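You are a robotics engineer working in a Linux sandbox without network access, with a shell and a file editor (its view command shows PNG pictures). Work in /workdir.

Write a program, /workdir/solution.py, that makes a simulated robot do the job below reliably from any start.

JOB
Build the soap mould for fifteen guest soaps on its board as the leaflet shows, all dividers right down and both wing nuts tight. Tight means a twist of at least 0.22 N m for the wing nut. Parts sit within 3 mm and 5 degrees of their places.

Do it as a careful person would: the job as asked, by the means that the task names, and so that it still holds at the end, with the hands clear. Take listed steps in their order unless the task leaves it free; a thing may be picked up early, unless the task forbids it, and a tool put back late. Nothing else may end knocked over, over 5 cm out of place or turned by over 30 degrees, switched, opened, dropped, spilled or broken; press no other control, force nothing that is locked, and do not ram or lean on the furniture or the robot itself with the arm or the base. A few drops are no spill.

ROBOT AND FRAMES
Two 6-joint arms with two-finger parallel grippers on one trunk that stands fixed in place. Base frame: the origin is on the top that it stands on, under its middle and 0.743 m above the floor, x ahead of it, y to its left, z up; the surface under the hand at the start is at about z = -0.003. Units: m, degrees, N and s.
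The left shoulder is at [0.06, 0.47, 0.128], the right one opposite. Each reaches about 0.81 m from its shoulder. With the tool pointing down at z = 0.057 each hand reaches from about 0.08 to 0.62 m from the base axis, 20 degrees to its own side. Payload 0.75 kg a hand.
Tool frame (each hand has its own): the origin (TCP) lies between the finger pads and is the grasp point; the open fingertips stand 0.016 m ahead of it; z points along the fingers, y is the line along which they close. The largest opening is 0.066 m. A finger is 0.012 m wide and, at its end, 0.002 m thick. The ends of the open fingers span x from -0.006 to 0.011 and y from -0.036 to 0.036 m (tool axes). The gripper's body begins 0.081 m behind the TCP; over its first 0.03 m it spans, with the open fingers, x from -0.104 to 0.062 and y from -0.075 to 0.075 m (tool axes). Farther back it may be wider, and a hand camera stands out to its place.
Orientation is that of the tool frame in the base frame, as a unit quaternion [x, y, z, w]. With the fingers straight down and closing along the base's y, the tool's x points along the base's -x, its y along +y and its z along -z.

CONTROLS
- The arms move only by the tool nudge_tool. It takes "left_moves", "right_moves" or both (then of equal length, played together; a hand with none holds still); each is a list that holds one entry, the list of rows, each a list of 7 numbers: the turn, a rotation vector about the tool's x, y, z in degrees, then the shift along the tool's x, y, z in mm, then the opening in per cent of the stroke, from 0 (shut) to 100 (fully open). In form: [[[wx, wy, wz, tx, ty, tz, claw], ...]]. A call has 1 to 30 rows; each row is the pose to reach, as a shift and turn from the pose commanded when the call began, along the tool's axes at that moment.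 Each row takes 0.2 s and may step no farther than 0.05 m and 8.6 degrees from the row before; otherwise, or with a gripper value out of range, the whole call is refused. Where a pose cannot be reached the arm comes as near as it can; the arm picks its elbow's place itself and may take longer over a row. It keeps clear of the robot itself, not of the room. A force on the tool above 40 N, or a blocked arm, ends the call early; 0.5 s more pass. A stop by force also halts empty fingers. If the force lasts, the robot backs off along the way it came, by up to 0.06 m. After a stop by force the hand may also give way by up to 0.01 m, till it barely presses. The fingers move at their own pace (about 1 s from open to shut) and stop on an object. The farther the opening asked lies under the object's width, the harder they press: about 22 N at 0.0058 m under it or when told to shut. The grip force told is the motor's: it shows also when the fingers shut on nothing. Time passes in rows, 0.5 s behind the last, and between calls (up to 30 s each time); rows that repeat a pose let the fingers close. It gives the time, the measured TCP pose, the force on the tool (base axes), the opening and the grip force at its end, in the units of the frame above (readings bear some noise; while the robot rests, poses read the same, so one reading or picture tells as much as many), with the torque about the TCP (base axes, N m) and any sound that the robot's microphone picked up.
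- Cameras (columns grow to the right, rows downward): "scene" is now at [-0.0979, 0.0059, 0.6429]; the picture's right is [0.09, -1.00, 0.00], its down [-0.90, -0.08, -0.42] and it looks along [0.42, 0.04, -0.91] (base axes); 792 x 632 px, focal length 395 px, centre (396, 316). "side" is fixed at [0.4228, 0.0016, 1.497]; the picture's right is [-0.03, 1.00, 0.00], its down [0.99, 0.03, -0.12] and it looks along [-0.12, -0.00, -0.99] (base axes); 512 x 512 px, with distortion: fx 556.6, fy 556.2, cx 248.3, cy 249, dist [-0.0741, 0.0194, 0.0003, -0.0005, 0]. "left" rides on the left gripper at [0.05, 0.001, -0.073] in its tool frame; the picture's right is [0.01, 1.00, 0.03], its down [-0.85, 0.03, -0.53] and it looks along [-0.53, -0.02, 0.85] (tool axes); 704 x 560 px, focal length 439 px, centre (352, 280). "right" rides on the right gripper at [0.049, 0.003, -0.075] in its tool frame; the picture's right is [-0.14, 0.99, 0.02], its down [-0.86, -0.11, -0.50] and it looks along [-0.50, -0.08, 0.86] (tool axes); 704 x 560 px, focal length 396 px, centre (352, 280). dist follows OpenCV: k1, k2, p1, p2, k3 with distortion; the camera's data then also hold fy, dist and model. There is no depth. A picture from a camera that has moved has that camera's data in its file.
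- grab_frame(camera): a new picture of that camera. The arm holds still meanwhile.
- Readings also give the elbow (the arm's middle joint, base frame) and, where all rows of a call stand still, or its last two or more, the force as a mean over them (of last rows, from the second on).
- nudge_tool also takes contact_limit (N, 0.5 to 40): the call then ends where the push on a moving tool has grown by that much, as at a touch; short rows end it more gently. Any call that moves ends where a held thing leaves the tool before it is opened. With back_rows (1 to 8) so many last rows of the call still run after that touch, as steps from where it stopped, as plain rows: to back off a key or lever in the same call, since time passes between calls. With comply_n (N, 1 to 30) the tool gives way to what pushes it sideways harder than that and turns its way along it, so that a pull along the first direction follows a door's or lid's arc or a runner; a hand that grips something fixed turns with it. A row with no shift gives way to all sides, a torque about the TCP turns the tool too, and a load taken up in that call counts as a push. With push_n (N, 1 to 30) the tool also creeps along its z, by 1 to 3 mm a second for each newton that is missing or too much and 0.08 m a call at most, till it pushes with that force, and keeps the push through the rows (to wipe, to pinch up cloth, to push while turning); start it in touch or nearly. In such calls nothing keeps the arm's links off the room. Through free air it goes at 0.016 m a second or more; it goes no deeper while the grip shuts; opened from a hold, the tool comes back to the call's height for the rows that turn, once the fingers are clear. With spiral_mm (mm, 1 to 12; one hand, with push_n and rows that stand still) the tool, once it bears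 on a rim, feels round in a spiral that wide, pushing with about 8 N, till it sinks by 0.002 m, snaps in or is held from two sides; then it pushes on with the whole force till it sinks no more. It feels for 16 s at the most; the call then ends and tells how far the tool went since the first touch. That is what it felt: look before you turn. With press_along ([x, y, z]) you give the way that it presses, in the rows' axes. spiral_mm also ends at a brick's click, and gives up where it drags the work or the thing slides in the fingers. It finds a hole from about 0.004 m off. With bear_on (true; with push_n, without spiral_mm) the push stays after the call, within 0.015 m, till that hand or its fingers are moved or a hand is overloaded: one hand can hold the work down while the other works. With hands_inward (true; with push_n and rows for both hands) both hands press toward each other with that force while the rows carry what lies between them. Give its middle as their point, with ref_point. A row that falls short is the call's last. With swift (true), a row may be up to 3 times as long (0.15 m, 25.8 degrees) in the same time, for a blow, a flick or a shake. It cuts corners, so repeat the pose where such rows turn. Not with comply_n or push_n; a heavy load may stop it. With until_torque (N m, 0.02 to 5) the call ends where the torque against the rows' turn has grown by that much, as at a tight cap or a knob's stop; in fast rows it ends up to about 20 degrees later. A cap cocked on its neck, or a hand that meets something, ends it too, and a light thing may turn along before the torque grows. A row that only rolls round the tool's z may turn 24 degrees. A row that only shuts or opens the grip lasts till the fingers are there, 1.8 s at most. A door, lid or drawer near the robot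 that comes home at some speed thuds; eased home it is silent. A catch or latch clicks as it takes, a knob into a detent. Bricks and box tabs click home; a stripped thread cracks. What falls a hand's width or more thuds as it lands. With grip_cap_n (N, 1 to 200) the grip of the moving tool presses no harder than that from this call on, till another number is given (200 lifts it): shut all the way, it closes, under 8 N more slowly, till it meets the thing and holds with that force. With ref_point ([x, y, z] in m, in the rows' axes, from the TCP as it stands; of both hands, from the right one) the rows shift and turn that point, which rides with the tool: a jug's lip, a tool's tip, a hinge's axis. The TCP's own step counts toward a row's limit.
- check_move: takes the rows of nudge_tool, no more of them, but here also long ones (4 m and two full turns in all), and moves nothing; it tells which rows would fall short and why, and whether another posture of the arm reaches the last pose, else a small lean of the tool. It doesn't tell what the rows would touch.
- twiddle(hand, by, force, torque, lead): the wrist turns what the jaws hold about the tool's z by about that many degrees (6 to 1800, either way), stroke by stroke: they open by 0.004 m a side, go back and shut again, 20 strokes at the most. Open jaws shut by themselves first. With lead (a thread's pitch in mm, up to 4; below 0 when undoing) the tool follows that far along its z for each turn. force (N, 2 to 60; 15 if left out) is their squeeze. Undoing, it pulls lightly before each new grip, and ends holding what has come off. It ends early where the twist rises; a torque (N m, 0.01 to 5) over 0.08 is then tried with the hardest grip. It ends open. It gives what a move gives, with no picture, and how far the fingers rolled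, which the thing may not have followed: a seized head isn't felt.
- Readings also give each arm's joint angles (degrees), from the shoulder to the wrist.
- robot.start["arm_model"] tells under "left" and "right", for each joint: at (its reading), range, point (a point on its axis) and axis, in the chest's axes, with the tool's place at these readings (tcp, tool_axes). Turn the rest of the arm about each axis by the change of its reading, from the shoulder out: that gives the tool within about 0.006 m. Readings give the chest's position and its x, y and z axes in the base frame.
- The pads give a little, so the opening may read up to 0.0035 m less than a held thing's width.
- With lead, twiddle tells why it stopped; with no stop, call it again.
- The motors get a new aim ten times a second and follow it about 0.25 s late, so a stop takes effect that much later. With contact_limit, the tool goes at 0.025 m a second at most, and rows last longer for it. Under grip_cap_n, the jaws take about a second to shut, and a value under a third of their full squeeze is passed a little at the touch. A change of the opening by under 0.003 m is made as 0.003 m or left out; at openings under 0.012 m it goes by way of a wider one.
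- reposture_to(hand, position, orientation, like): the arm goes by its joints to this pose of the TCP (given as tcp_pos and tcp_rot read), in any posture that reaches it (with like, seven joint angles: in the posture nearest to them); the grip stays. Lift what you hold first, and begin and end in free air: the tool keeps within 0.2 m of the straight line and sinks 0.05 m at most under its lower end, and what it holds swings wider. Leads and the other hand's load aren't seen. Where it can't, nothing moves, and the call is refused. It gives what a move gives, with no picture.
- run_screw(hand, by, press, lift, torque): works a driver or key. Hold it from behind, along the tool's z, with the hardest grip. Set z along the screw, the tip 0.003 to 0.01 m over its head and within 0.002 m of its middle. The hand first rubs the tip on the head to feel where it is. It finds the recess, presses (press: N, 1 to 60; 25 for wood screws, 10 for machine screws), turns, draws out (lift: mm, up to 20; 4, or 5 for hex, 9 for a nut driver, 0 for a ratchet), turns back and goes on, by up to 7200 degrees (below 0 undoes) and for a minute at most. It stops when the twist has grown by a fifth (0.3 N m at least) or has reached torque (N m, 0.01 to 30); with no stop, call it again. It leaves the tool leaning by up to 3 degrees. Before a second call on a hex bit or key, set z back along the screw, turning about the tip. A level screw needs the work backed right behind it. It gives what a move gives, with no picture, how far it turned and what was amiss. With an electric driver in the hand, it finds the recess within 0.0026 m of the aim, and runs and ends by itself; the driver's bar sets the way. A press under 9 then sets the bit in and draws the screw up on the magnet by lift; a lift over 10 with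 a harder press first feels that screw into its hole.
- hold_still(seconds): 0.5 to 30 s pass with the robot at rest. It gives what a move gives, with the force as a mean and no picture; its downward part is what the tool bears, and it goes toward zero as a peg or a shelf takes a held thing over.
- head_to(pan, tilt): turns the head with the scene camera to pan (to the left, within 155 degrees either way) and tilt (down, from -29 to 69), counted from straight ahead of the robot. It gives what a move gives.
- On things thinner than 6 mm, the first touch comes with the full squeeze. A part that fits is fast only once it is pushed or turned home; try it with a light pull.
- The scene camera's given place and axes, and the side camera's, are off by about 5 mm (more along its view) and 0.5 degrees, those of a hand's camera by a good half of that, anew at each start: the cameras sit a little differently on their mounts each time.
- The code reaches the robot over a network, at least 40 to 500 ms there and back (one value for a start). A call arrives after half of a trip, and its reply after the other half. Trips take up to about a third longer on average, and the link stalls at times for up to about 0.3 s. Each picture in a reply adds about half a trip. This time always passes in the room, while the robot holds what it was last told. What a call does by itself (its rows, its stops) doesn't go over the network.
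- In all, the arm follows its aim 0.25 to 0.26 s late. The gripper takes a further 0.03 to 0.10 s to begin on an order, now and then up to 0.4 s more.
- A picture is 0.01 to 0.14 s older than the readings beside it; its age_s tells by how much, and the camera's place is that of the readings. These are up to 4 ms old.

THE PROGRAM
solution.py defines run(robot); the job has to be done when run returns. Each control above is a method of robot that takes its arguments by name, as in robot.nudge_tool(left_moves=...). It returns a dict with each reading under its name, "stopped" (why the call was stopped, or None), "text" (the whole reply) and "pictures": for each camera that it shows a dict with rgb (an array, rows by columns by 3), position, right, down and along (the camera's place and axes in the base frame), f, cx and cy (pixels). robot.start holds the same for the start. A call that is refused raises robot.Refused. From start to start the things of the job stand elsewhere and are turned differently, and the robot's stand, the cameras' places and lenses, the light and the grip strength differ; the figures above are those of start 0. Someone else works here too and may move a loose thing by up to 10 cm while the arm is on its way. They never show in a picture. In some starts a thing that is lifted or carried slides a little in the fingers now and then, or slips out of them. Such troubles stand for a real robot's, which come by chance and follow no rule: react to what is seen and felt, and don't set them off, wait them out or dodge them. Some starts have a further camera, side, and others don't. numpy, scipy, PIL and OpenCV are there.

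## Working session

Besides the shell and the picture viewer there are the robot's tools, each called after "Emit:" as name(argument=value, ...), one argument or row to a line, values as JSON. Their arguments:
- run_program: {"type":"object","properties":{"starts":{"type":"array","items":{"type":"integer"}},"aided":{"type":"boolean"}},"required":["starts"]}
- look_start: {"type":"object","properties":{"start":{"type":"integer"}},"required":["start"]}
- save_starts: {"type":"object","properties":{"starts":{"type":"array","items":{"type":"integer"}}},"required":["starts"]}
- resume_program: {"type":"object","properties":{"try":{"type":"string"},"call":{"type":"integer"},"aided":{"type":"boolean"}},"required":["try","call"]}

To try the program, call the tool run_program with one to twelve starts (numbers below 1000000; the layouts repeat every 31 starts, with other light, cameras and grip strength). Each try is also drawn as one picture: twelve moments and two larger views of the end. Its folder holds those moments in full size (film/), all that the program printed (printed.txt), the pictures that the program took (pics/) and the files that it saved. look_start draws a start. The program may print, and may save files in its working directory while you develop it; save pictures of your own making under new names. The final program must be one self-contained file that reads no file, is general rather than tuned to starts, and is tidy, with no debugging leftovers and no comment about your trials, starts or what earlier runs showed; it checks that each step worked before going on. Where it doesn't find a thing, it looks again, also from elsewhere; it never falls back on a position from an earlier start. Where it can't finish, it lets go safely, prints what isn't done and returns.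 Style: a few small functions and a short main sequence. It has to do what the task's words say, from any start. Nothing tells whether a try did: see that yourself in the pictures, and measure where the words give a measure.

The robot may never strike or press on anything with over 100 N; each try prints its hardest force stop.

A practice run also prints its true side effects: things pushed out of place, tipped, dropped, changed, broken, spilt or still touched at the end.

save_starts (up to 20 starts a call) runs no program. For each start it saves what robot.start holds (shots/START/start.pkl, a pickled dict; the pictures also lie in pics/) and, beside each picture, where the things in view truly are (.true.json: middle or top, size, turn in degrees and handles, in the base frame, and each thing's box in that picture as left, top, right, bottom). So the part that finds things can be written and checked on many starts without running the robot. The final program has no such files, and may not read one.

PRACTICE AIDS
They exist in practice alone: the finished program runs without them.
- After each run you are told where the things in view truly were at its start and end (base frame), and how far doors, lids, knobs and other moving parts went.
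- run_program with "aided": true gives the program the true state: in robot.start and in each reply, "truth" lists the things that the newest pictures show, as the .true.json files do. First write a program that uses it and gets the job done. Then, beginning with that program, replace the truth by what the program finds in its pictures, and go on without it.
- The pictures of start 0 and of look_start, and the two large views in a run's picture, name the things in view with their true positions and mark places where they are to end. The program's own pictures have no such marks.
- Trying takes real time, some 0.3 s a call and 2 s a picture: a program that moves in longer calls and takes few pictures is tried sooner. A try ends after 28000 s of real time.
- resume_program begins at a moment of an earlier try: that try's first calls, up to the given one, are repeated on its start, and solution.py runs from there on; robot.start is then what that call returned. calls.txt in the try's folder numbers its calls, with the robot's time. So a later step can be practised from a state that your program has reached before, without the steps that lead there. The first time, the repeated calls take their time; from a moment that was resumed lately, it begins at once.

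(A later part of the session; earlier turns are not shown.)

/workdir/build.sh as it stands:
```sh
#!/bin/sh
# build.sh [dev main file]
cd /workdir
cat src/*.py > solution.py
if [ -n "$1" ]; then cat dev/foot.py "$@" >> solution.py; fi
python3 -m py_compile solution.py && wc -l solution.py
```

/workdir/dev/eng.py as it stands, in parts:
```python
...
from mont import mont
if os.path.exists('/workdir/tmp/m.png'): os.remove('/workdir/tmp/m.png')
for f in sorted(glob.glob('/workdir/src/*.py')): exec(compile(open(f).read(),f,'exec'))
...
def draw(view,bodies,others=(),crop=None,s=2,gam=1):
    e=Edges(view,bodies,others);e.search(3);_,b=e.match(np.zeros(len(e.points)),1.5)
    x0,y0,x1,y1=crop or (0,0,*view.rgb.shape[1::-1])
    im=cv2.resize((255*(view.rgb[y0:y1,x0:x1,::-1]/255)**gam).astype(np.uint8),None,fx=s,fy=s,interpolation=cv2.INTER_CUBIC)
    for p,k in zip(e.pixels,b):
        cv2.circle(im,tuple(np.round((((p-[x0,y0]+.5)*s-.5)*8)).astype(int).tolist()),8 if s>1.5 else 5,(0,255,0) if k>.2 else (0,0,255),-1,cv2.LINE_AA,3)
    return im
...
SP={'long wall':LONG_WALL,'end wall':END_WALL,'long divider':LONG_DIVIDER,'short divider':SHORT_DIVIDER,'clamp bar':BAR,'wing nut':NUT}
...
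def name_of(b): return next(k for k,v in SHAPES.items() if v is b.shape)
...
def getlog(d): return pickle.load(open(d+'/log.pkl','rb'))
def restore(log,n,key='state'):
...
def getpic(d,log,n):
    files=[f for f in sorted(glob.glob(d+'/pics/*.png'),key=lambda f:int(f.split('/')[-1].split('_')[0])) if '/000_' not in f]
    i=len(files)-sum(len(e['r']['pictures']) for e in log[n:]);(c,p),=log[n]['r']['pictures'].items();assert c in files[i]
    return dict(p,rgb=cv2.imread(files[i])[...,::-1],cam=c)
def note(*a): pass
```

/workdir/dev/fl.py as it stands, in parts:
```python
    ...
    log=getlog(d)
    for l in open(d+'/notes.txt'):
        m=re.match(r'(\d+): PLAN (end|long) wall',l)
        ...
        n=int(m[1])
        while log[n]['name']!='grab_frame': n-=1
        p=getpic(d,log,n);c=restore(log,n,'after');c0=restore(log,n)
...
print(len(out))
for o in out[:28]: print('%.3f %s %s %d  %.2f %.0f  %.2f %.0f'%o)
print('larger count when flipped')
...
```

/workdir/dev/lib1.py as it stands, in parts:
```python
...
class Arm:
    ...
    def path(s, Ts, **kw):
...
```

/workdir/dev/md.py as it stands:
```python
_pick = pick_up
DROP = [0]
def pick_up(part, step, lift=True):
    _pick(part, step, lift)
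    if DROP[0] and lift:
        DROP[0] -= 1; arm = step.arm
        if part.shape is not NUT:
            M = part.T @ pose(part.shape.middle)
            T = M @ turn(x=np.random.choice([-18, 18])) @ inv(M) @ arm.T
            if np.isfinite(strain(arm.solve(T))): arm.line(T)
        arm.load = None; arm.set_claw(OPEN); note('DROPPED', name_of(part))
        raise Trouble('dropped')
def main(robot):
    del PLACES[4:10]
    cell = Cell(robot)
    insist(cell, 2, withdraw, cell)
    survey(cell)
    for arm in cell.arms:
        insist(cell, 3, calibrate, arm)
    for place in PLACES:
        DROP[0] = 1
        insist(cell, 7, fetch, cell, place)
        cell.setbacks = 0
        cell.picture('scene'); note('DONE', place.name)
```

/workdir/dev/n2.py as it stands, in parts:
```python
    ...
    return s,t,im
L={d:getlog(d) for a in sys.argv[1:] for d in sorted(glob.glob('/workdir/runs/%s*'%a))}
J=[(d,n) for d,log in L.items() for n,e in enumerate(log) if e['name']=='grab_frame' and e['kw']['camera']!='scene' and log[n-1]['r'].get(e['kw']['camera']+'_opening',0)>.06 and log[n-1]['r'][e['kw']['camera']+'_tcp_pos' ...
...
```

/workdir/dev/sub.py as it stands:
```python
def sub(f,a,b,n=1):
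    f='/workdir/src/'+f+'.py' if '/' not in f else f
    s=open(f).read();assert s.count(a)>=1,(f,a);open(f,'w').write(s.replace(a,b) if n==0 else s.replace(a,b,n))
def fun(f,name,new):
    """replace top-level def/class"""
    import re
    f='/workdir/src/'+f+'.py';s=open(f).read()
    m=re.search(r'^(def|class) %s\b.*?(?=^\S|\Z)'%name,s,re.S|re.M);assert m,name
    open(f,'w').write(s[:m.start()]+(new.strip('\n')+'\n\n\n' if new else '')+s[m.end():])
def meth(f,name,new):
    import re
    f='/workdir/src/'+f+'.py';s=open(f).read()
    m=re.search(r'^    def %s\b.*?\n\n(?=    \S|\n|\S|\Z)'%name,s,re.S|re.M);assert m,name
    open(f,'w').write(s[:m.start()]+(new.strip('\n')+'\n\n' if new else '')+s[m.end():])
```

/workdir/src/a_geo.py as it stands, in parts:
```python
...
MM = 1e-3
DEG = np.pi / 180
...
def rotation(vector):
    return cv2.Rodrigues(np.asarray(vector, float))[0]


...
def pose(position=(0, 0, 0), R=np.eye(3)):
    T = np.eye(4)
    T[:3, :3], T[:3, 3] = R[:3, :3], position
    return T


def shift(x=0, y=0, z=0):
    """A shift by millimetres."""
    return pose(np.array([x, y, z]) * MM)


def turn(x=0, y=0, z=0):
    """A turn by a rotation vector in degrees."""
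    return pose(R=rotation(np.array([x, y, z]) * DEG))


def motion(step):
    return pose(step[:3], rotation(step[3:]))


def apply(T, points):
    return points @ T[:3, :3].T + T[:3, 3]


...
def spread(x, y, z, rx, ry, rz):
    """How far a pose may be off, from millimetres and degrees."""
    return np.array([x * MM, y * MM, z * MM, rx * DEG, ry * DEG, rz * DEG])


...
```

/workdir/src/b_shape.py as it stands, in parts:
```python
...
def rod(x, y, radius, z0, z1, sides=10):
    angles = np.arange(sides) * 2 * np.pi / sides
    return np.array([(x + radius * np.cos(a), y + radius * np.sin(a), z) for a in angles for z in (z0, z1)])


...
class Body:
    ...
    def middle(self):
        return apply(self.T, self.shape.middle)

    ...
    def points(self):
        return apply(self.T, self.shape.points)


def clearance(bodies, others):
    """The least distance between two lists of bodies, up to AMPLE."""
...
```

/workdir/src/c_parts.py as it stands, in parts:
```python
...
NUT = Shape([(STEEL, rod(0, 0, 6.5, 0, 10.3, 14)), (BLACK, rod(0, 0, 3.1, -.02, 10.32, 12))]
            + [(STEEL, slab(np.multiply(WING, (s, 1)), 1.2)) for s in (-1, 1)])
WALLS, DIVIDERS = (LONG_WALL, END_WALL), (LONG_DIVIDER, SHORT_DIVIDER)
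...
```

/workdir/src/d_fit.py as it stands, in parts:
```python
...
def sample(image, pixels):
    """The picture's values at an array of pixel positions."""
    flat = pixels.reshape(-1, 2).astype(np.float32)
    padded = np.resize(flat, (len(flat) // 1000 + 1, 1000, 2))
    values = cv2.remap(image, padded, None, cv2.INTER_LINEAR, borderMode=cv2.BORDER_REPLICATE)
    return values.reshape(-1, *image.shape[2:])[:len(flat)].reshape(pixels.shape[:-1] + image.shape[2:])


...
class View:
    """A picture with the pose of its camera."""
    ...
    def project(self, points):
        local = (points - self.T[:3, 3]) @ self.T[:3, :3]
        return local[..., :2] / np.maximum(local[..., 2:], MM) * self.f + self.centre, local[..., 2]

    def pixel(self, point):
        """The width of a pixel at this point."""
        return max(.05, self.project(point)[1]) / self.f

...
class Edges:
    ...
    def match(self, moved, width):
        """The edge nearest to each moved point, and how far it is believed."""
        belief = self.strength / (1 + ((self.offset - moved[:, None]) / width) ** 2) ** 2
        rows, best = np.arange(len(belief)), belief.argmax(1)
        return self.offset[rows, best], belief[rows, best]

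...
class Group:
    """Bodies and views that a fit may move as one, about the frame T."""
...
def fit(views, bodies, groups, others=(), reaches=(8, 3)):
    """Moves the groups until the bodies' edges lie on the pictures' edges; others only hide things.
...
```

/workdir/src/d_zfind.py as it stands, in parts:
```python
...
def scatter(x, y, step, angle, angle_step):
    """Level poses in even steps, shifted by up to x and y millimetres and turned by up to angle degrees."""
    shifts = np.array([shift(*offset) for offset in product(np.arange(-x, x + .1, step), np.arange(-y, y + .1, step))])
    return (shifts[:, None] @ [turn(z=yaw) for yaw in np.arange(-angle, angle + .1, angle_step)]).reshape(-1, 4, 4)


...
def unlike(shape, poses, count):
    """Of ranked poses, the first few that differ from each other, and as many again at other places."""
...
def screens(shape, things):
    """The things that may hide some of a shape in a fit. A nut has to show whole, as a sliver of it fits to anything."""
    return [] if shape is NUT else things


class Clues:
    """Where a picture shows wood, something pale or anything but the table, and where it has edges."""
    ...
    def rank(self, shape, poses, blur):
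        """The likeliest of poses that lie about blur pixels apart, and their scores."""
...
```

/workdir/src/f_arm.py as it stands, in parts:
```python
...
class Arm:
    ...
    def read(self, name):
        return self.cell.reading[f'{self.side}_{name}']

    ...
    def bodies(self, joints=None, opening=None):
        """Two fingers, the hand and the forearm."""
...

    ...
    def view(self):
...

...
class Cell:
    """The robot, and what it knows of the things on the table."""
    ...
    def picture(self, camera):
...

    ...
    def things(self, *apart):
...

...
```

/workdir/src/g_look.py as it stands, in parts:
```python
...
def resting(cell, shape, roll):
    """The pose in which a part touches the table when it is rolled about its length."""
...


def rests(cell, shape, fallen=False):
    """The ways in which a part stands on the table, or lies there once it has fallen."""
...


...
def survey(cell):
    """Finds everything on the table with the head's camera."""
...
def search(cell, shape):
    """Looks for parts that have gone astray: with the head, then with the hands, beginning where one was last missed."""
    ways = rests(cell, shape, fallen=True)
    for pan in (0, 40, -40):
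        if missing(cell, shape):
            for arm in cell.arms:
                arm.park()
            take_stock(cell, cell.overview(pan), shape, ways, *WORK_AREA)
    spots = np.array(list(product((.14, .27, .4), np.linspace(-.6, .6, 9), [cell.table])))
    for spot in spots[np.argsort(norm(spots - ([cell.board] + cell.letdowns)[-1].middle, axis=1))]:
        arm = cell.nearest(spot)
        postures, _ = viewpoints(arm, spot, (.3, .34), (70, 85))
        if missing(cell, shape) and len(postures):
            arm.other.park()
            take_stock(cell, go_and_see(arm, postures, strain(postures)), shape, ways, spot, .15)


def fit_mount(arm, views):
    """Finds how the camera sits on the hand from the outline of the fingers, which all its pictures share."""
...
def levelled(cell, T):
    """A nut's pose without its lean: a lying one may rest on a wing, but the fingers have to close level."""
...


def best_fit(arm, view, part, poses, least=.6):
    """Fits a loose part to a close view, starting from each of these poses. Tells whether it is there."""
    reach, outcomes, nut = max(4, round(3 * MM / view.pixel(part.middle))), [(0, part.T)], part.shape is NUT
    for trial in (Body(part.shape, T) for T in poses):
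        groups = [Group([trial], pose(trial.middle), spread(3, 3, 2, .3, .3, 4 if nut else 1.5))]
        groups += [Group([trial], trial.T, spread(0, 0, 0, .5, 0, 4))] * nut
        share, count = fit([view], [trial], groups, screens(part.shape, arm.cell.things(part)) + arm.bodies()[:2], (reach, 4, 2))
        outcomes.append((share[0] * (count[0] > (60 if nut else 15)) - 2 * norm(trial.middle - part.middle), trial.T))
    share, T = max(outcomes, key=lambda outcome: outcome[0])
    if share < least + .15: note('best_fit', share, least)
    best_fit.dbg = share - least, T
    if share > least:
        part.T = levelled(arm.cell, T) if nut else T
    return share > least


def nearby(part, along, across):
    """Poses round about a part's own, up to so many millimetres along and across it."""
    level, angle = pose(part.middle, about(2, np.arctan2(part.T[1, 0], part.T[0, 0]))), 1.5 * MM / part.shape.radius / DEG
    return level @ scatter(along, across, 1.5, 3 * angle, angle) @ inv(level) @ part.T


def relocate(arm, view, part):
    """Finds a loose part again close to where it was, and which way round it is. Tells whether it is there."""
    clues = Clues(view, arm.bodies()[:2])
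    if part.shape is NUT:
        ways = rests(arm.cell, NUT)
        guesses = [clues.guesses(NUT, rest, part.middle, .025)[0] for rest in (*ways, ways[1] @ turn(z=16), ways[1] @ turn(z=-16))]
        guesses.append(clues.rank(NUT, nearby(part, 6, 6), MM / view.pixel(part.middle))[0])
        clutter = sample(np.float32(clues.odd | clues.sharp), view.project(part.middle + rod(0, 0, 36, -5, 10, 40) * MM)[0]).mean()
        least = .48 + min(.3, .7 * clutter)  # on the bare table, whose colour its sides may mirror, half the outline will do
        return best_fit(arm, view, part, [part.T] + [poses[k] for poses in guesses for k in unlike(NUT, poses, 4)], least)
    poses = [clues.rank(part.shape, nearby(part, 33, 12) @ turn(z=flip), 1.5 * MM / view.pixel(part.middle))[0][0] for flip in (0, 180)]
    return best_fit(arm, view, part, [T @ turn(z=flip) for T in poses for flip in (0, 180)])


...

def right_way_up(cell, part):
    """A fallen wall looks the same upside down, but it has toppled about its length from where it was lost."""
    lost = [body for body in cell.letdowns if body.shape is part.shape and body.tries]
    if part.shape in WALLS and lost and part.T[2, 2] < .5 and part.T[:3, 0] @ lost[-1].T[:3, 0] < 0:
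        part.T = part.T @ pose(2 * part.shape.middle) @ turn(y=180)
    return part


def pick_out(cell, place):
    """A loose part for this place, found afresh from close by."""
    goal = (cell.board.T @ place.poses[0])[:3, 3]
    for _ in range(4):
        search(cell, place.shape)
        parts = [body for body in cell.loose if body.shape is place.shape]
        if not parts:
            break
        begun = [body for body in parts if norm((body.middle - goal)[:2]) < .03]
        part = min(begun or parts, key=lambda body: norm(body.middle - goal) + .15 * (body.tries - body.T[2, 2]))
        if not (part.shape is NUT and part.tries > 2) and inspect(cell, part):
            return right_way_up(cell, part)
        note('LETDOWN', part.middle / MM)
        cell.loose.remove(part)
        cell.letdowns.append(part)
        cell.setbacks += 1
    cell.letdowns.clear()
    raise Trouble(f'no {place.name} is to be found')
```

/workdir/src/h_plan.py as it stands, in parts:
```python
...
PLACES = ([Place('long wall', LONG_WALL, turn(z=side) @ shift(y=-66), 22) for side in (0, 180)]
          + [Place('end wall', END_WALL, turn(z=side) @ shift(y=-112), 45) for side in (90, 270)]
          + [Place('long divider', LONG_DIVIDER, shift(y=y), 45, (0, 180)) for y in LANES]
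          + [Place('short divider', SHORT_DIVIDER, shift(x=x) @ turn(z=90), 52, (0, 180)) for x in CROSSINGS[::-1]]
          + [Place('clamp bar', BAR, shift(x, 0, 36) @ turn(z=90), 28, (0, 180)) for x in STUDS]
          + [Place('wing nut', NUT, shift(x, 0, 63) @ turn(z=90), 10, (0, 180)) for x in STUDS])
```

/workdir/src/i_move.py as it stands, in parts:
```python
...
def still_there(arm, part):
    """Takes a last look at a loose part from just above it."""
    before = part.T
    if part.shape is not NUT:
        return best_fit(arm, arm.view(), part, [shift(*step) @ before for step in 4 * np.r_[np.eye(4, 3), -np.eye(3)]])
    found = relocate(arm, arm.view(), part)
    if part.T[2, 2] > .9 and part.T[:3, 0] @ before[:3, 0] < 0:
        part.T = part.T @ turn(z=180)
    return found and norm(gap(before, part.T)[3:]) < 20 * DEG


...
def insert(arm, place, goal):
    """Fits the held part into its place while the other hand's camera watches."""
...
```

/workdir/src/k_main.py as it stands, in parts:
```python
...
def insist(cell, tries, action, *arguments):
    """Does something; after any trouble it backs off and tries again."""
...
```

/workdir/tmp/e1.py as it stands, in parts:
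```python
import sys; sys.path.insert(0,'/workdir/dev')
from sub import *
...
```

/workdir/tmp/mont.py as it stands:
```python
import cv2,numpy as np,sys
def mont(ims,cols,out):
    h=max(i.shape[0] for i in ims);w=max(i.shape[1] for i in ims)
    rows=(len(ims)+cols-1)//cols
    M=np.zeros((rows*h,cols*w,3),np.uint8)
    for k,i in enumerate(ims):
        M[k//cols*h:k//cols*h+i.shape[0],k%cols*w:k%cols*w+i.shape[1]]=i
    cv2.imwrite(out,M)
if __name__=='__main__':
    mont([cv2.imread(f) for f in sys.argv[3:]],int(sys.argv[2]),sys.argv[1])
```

```bash
cd /workdir; cat > tmp/e2.py <<'EOF'
import sys; sys.path.insert(0,'/workdir/dev')
from sub import *
fun('g_look','best_fit','''
def best_fit(arm, view, part, poses, least=.6):
    """Fits a loose part to a close view, starting from each of these poses. Tells whether it is there.

    Of two good fits, the one that explains more edges wins: a wall's grooves tell which way round it is.
    """
    reach, outcomes, nut = max(4, round(3 * MM / view.pixel(part.middle))), [], part.shape is NUT
    freedom = spread(0, 0, 0, .5, 0, 4) if nut else spread(2, 2, 2, 6, 2, 2) * part.astray
    best_fit.dbg = []
    for trial in (Body(part.shape, T) for T in poses):
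        groups = [Group([trial], pose(trial.middle), spread(3, 3, 2, .3, .3, 4 if nut else 1.5)), Group([trial], trial.T, freedom)]
        (share,), (count,) = fit([view], [trial], groups, screens(part.shape, arm.cell.things(part)) + arm.bodies()[:2], (reach, 4, 2))
        share -= 2 * norm(trial.middle - part.middle)
        best_fit.dbg.append((share, count, trial.T))
        if share > least and count > (60 if nut else 15):
            outcomes.append((share if nut else share + .3 * np.log(count), trial.T))
    if max(o[0] for o in best_fit.dbg) < least + .15: note('best_fit', max(o[0] for o in best_fit.dbg), least)
    if outcomes:
        _, T = max(outcomes, key=lambda outcome: outcome[0])
        part.T = levelled(arm.cell, T) if nut else T
    return bool(outcomes)
''')
fun('g_look','nearby','''
def nearby(part, along, across, step=1.5):
    """Poses round about a part's own, up to so many millimetres along and across it."""
    level, angle = pose(part.middle, heading(part.T)), step * MM / part.shape.radius / DEG
    return level @ scatter(along, across, step, 3 * angle, angle) @ inv(level) @ part.T


def tumbles(cell, part):
    """For each roll about its length, the poses in which a fallen part may lie here, on the table or propped up."""
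    level, slope = pose([*part.middle[:2], 0], heading(part.T)), 16 * MM / part.shape.size[0] / DEG
    for roll in range(0, 360, 15):
        rest = resting(cell, part.shape, roll)
        rest[1, 3] = -apply(rest, part.shape.middle)[1]
        yield np.vstack([nearby(Body(part.shape, level @ shift(z=z) @ turn(y=pitch) @ rest), 24, 24, 3)
                         for z, pitch in ((0, 0), (8, slope), (8, -slope), (16, 0))])
''')
sub('a_geo','''def motion(step):''','''def heading(T):
    """The turn about the upright that points x the way of a pose's x."""
    return rotation((0, 0, np.arctan2(T[1, 0], T[0, 0])))


def motion(step):''')
sub('j_nuts','heading','bearing',0)
sub('g_look','''    poses = [clues.rank(part.shape, nearby(part, 33, 12)''','''    if part.astray:
        poses = [clues.rank(part.shape, some, 3 * MM / view.pixel(part.middle))[0][0] for some in tumbles(arm.cell, part)]
        return best_fit(arm, view, part, [part.T, *poses], .65) and clearance([part], arm.cell.mould) > -6 * MM
    poses = [clues.rank(part.shape, nearby(part, 33, 12)''')
EOF
python3 tmp/e2.py; grep -n "heading" src/*.py | cut -c1-100; cd dev; cat > tu.py <<'EOF'
from eng import *
import re
ims=[]
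cases=[]
for d in sorted(sum((glob.glob('/workdir/runs/%s*'%a) for a in sys.argv[1:]),[])):
    log=None;L=open(d+'/notes.txt').read().splitlines();seen=[]
    for l in L:
        m=re.match(r'(\d+): find (\S+) \[(.*?)\]',l)
        if m and float(m[2])>=.75: seen.append(np.array(m[3].split(),float)*MM)
        m=re.match(r'(\d+): (PLAN (end wall|long wall|clamp bar)|LETDOWN)',l)
        if not m or not seen: continue
        log=log or getlog(d);n=int(m[1])
        while log[n]['name']!='grab_frame': n-=1
        p=getpic(d,log,n);c=restore(log,n)
        if p['cam']=='scene': continue
        arm=next(x for x in c.arms if x.side==p['cam']);v=View(p,arm.T@arm.mount)
        ca=restore(log,n,'after') if 'after' in log[n] else c
        cand=[b for b in c.loose if b.shape is not NUT and min(norm(b.middle-s) for s in seen)<.2*MM and not any(np.allclose(b.T,o.T) for o in ca.loose)]
        if not cand: continue
        part=cand[0];part.astray=True;m0=part.middle;t=time.time();ok=relocate(arm,v,part)
        sh_=sorted(((o[0],o[1]) for o in best_fit.dbg),key=lambda o:-o[0])[0]
        tr=[x for x in (log[n]['r'].get('truth') or []) if SP.get(re.sub(r'\s*\d+$','',x['name'])) is part.shape]
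        print(len(ims),d[-11:],n,m[2][:4],name_of(part),ok,'%.2f %.0f'%sh_,part.middle/MM,part.T[2,:3],'%.1fs'%(time.time()-t))
        im=draw(v,[part],arm.bodies()[:2],s=1);cv2.putText(im,'%d %s'%(len(ims),ok),(5,30),0,1,(0,255,255),2);ims.append(cv2.resize(im,None,fx=.45,fy=.45,interpolation=cv2.INTER_AREA))
mont(ims[:30],5,'/workdir/tmp/m.png')
EOF
python3 tu.py 041_start{0,1,3,5,7} | cut -c1-140 | head -50
```

```text
src/a_geo.py:59:def heading(T):
src/g_look.py:189:    level, angle = pose(part.middle, heading(part.T)), step * MM / part.shape.radi
src/g_look.py:195:    level, slope = pose([*part.middle[:2], 0], heading(part.T)), 16 * MM / part.sh
0 /041_start0 115 PLAN LONG_WALL True 0.99 326 [265.44 229.63  25.55] [0.01 0.01 1.  ] 8.2s
1 /041_start0 137 PLAN LONG_WALL True 0.99 283 [263.87 235.31  23.16] [-0. -0. -1.] 8.3s
2 /041_start0 283 PLAN END_WALL True 0.95 153 [425.65   4.82  22.51] [ 0.01  0.01 -1.  ] 8.8s
3 /041_start0 308 PLAN END_WALL True 0.92 124 [408.63  12.6    7.18] [ 0.    1.   -0.01] 8.5s
4 /041_start0 532 PLAN BAR True 0.94 213 [358.94 338.33  14.38] [-0.    1.    0.01] 7.8s
5 /041_start0 572 PLAN BAR True 0.96 218 [392.85 456.5    9.58] [0. 0. 1.] 7.7s
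6 /041_start1 125 LETD LONG_WALL True 0.93 187 [347.13 154.7   16.16] [-0.   -0.93  0.37] 7.8s
7 /041_start1 131 LETD LONG_WALL True 0.95 184 [347.58 155.9   15.  ] [ 0.   -0.93  0.38] 7.8s
8 /041_start1 220 LETD LONG_WALL True 0.93 188 [347.56 155.98  15.04] [-0.   -0.93  0.37] 7.0s
9 /041_start1 226 LETD LONG_WALL True 0.97 188 [347.59 155.82  15.07] [ 0.   -0.93  0.38] 6.9s
10 /041_start1 315 LETD LONG_WALL True 0.93 185 [347.28 154.79  16.12] [-0.   -0.93  0.37] 7.4s
11 /041_start1 320 LETD LONG_WALL True 0.94 187 [347.22 156.13  15.13] [-0.   -0.93  0.37] 7.1s
12 /041_start1 332 LETD LONG_WALL False 0.41 90 [438.99  39.56   7.28] [0. 1. 0.] 7.4s
13 /041_start1 423 LETD LONG_WALL True 0.92 185 [347.24 154.55  16.38] [-0.   -0.93  0.37] 6.6s
14 /041_start1 430 LETD LONG_WALL True 0.93 186 [347.72 156.19  15.28] [-0.   -0.93  0.37] 6.8s
15 /041_start1 520 LETD LONG_WALL True 0.94 185 [346.33 154.57  16.35] [ 0.   -0.93  0.37] 6.8s
16 /041_start1 525 LETD LONG_WALL True 0.93 187 [347.27 156.2   15.31] [-0.   -0.93  0.37] 6.6s
17 /041_start1 611 LETD LONG_WALL True 0.97 203 [347.57 156.07  15.1 ] [ 0.   -0.93  0.37] 6.4s
18 /041_start1 616 LETD LONG_WALL True 0.93 186 [346.88 154.92  16.37] [-0.   -0.93  0.37] 6.5s
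19 /041_start1 709 LETD LONG_WALL True 0.93 185 [347.77 156.    15.26] [-0.01 -0.93  0.37] 6.6s
20 /041_start1 715 LETD LONG_WALL True 0.96 238 [347.27 155.83  15.21] [ 0.   -0.93  0.38] 6.6s
21 /041_start3 144 PLAN LONG_WALL True 0.99 334 [308.56 246.61  22.23] [0. 0. 1.] 7.1s
22 /041_start3 172 PLAN LONG_WALL True 1.00 339 [307.44 263.32  22.2 ] [0. 0. 1.] 7.3s
23 /041_start3 402 PLAN END_WALL True 0.97 231 [420.55 200.83  20.4 ] [ 0.01 -0.    1.  ] 7.1s
24 /041_start3 422 PLAN END_WALL True 0.98 130 [397.45 225.22   4.47] [-0.   -1.    0.01] 6.6s
25 /041_start3 617 PLAN BAR True 0.99 220 [351.42 438.97   9.29] [-0.01  1.    0.01] 6.7s
26 /041_start5 127 PLAN LONG_WALL True 0.99 296 [303.3  163.81   1.18] [0.   1.   0.01] 6.9s
27 /041_start5 149 PLAN LONG_WALL True 0.97 317 [307.13 150.26   1.9 ] [ 0.  1. -0.] 7.2s
28 /041_start5 332 PLAN END_WALL True 0.92 109 [395.87 -28.14  -2.21] [0.   1.   0.01] 6.8s
29 /041_start5 354 PLAN END_WALL True 1.00 85 [393.04 -27.48  -2.53] [0.   1.   0.01] 7.1s
30 /041_start5 588 PLAN BAR True 0.96 211 [283.26 514.22   2.63] [ 0.   -0.02  1.  ] 6.7s
31 /041_start5 758 PLAN BAR True 0.97 224 [382.28 297.92   2.  ] [ 0.   -0.01  1.  ] 6.9s
32 /041_start5 880 PLAN BAR True 0.98 224 [401.83 334.13   1.96] [ 0.   -0.01  1.  ] 7.0s
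33 /041_start7 75 PLAN LONG_WALL True 0.89 147 [446.45 129.54   0.14] [-0.01  1.   -0.01] 7.2s
34 /041_start7 244 PLAN LONG_WALL True 0.99 298 [464.   127.02   1.32] [0.   1.   0.01] 7.2s
35 /041_start7 395 PLAN END_WALL True 0.93 230 [534.53 220.99  14.34] [-0.   -0.01 -1.  ] 6.8s
36 /041_start7 418 LETD END_WALL True 0.88 123 [569.75 220.84  11.7 ] [ 0.    0.75 -0.66] 6.7s
37 /041_start7 424 LETD END_WALL True 0.88 162 [567.81 220.78  10.9 ] [-0.01  0.77 -0.63] 6.2s
38 /041_start7 526 LETD END_WALL True 0.92 71 [568.2  220.89  10.84] [0.   0.78 0.63] 6.2s
39 /041_start7 535 LETD END_WALL True 0.86 162 [568.15 220.83  10.67] [0.01 0.78 0.63] 6.2s
40 /041_start7 626 LETD END_WALL True 0.96 62 [568.3  221.09  10.9 ] [0.   0.77 0.64] 6.3s
41 /041_start7 631 LETD END_WALL True 0.88 162 [568.17 220.8   10.88] [0.   0.78 0.63] 6.4s
42 /041_start7 722 LETD END_WALL True 0.89 162 [568.31 221.1   11.03] [0.01 0.78 0.63] 6.2s
43 /041_start7 727 LETD END_WALL True 0.86 131 [568.04 220.78  10.6 ] [0.   0.78 0.63] 6.3s
44 /041_start7 816 LETD END_WALL True 0.89 125 [569.48 220.88  11.05] [ 0.    0.75 -0.66] 6.4s
45 /041_start7 822 LETD END_WALL True 0.90 162 [568.49 220.8   11.15] [0.   0.78 0.63] 6.2s
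46 /041_start7 929 LETD END_WALL True 0.87 162 [568.02 220.89  10.99] [0.   0.78 0.63] 5.8s
47 /041_start7 938 LETD END_WALL True 0.94 131 [568.16 220.71  11.04] [0.01 0.78 0.63] 5.7s
```

```bash
cd /workdir; cat > tmp/e3.py <<'EOF'
import sys; sys.path.insert(0,'/workdir/dev')
from sub import *
fun('g_look','relocate','''
def relocate_nut(arm, view, nut):
    """Finds a nut again close to where it was, standing or lying. Tells whether it is there."""
    clues, ways = Clues(view, arm.bodies()[:2]), rests(arm.cell, NUT)
    guesses = [clues.guesses(NUT, rest, nut.middle, .025)[0] for rest in (*ways, ways[1] @ turn(z=16), ways[1] @ turn(z=-16))]
    guesses.append(clues.rank(NUT, nearby(nut, 6, 6), MM / view.pixel(nut.middle))[0])
    clutter = sample(np.float32(clues.odd | clues.sharp), view.project(nut.middle + rod(0, 0, 36, -5, 10, 40) * MM)[0]).mean()
    least = .48 + min(.3, .7 * clutter)  # on the bare table, whose colour its sides may mirror, half the outline will do
    return best_fit(arm, view, nut, [nut.T] + [poses[k] for poses in guesses for k in unlike(NUT, poses, 4)], least)


def relocate(arm, view, part):
    """Finds a loose part again close to where it was, and which way round it is. Tells whether it is there."""
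    if part.shape is NUT:
        return relocate_nut(arm, view, part)
    clues, pixels = Clues(view, arm.bodies()[:2]), MM / view.pixel(part.middle)
    if part.astray:
        poses = [clues.rank(part.shape, some, 3 * pixels)[0][0] for some in tumbles(arm.cell, part)]
        if not best_fit(arm, view, part, [part.T, *poses], .65) or clearance([part], arm.cell.mould) < -6 * MM:
            return False
        poses = [part.T]
    else:
        poses = [clues.rank(part.shape, nearby(part, 33, 12) @ turn(z=flip), 1.5 * pixels)[0][0] for flip in (0, 180)]
    return best_fit(arm, view, part, [T @ turn(z=flip) for T in poses for flip in (0, 180)])
''')
sub('i_move','found = relocate(arm, arm.view(), part)','found = relocate_nut(arm, arm.view(), part)')
fun('g_look','right_way_up','''
def right_way_up(cell, part):
    """A wall looks the same upside down; if it lies, it has toppled about its length from where it was lost."""
    lost = [body for body in cell.letdowns if body.shape is part.shape and not body.astray]
    upright = part.T[:3, 0] @ lost[-1].T[:3, 0] if lost and abs(part.T[2, 2]) < .9 else part.T[2, 2]
    if part.astray and part.shape in WALLS and upright < 0:
        part.T = part.T @ pose(2 * part.shape.middle) @ turn(y=180)
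    part.astray = False
    return part
''')
sub('g_look','''    ways = rests(cell, shape, fallen=True)
''','''    ways, known = rests(cell, shape, fallen=True), len(cell.loose)
''')
sub('g_look','''shape, ways, spot, .15)
''','''shape, ways, spot, .15)
    for body in cell.loose[known:]:
        body.astray = True
''')
EOF
python3 tmp/e3.py; cd dev; sed -i 's/        part=cand\[0\];/        key=(d,tuple((cand[0].middle\/.01).round()))\n        if key in cases: continue\n        cases.append(key);part=cand[0];/' tu.py; python3 tu.py 041_start{25,7,1} | cut -c1-140 | head -50
```

```text
0 /041_start1 125 LETD LONG_WALL True 0.96 187 [347.09 154.7   16.16] [-0.   -0.93  0.37] 5.9s
1 /041_start1 220 LETD LONG_WALL True 0.96 188 [347.54 155.98  15.04] [-0.   -0.93  0.37] 6.0s
2 /041_start1 332 LETD LONG_WALL False 0.41 90 [438.99  39.56   7.28] [0. 1. 0.] 6.5s
3 041_start25 92 LETD LONG_WALL True 0.99 384 [389.15 232.72   5.51] [0.   0.94 0.35] 6.2s
4 041_start25 99 LETD LONG_WALL True 0.99 271 [389.72 232.65   5.16] [ 0.    0.93 -0.35] 6.1s
5 041_start25 236 LETD LONG_WALL False 0.15 159 [ 702.15 -396.29   -1.11] [ 0. -1. -0.] 6.4s
6 041_start25 409 LETD LONG_WALL False 0.06 224 [ 703.08 -394.65   -1.1 ] [ 0. -1. -0.] 6.4s
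7 /041_start7 75 PLAN LONG_WALL True 0.86 300 [446.46 129.54   0.14] [-0.01  1.   -0.01] 6.7s
8 /041_start7 244 PLAN LONG_WALL True 0.99 298 [464.   127.01   1.31] [0.01 1.   0.01] 6.4s
9 /041_start7 395 PLAN END_WALL True 0.94 230 [534.53 220.99  14.34] [-0.   -0.01 -1.  ] 6.1s
10 /041_start7 418 LETD END_WALL True 0.91 123 [569.88 220.82  11.6 ] [ 0.    0.78 -0.63] 6.1s
11 /041_start7 626 LETD END_WALL True 0.91 162 [568.28 221.09  10.82] [0.   0.78 0.63] 6.1s
12 /041_start7 722 LETD END_WALL True 0.92 162 [568.32 221.1   11.04] [0.01 0.78 0.63] 6.3s
13 /041_start7 822 LETD END_WALL True 0.94 162 [568.49 220.8   11.15] [0.   0.78 0.63] 6.3s
```

View /workdir/tmp/m.png

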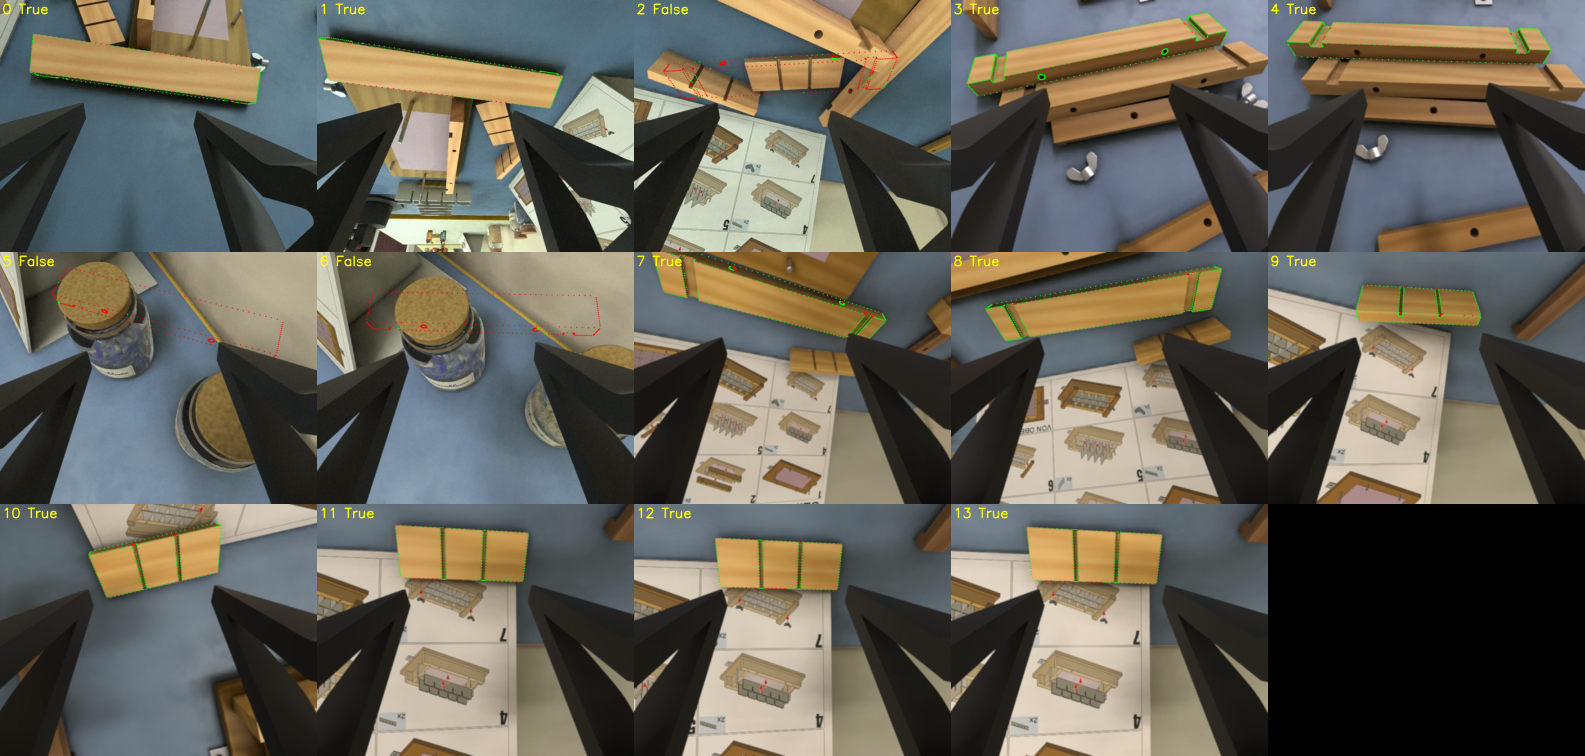

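```bash
cd /workdir; cat > tmp/e4.py <<'EOF'
import sys; sys.path.insert(0,'/workdir/dev')
from sub import *
sub('g_look','''"""A loose part for this place, found afresh from close by."""''','''"""A loose part for this place, found afresh from close by; first of all one that was dropped or left half in."""''')
sub('g_look','''begun = [body for body in parts if norm((body.middle - goal)[:2]) < .03]''','''begun = [body for body in parts
                 if body.astray or body.points[:, 2].min() > cell.table + .02 or norm((body.middle - goal)[:2]) < .03]''')
sub('/workdir/dev/md.py','''def main(robot):
    del PLACES[4:10]
    cell = Cell(robot)
    insist(cell, 2, withdraw, cell)
    survey(cell)
    for arm in cell.arms:
        insist(cell, 3, calibrate, arm)
    for place in PLACES:
        DROP[0] = 1
        insist(cell, 7, fetch, cell, place)
        cell.setbacks = 0
        cell.picture('scene'); note('DONE', place.name)''','''del PLACES[4:10]
def tighten(*a): pass
_build = build
def build(cell):
    DROP[0] = 1
    for place in _build(cell):
        DROP[0] = 1
        yield place''')
EOF
python3 tmp/e4.py; ./build.sh dev/md.py; cat dev/tb.sh
```

```text
1839 solution.py
#!/bin/bash
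# tb.sh 036 : troubles per start
for d in /workdir/runs/$1*; do echo -n "== ${d#*start} "; grep -E "TROUBLE|LETDOWN|ROOM|Error" $d/notes.txt | grep -v "no longer in the hand" | sed 's/TROUBLE //; s/stopped in row [0-9]* //' | cut -c1-62 | awk '{k=$4$5$6$7; if (k==p) next; p=k; print}' | tr '\n' ';'; echo; done
```

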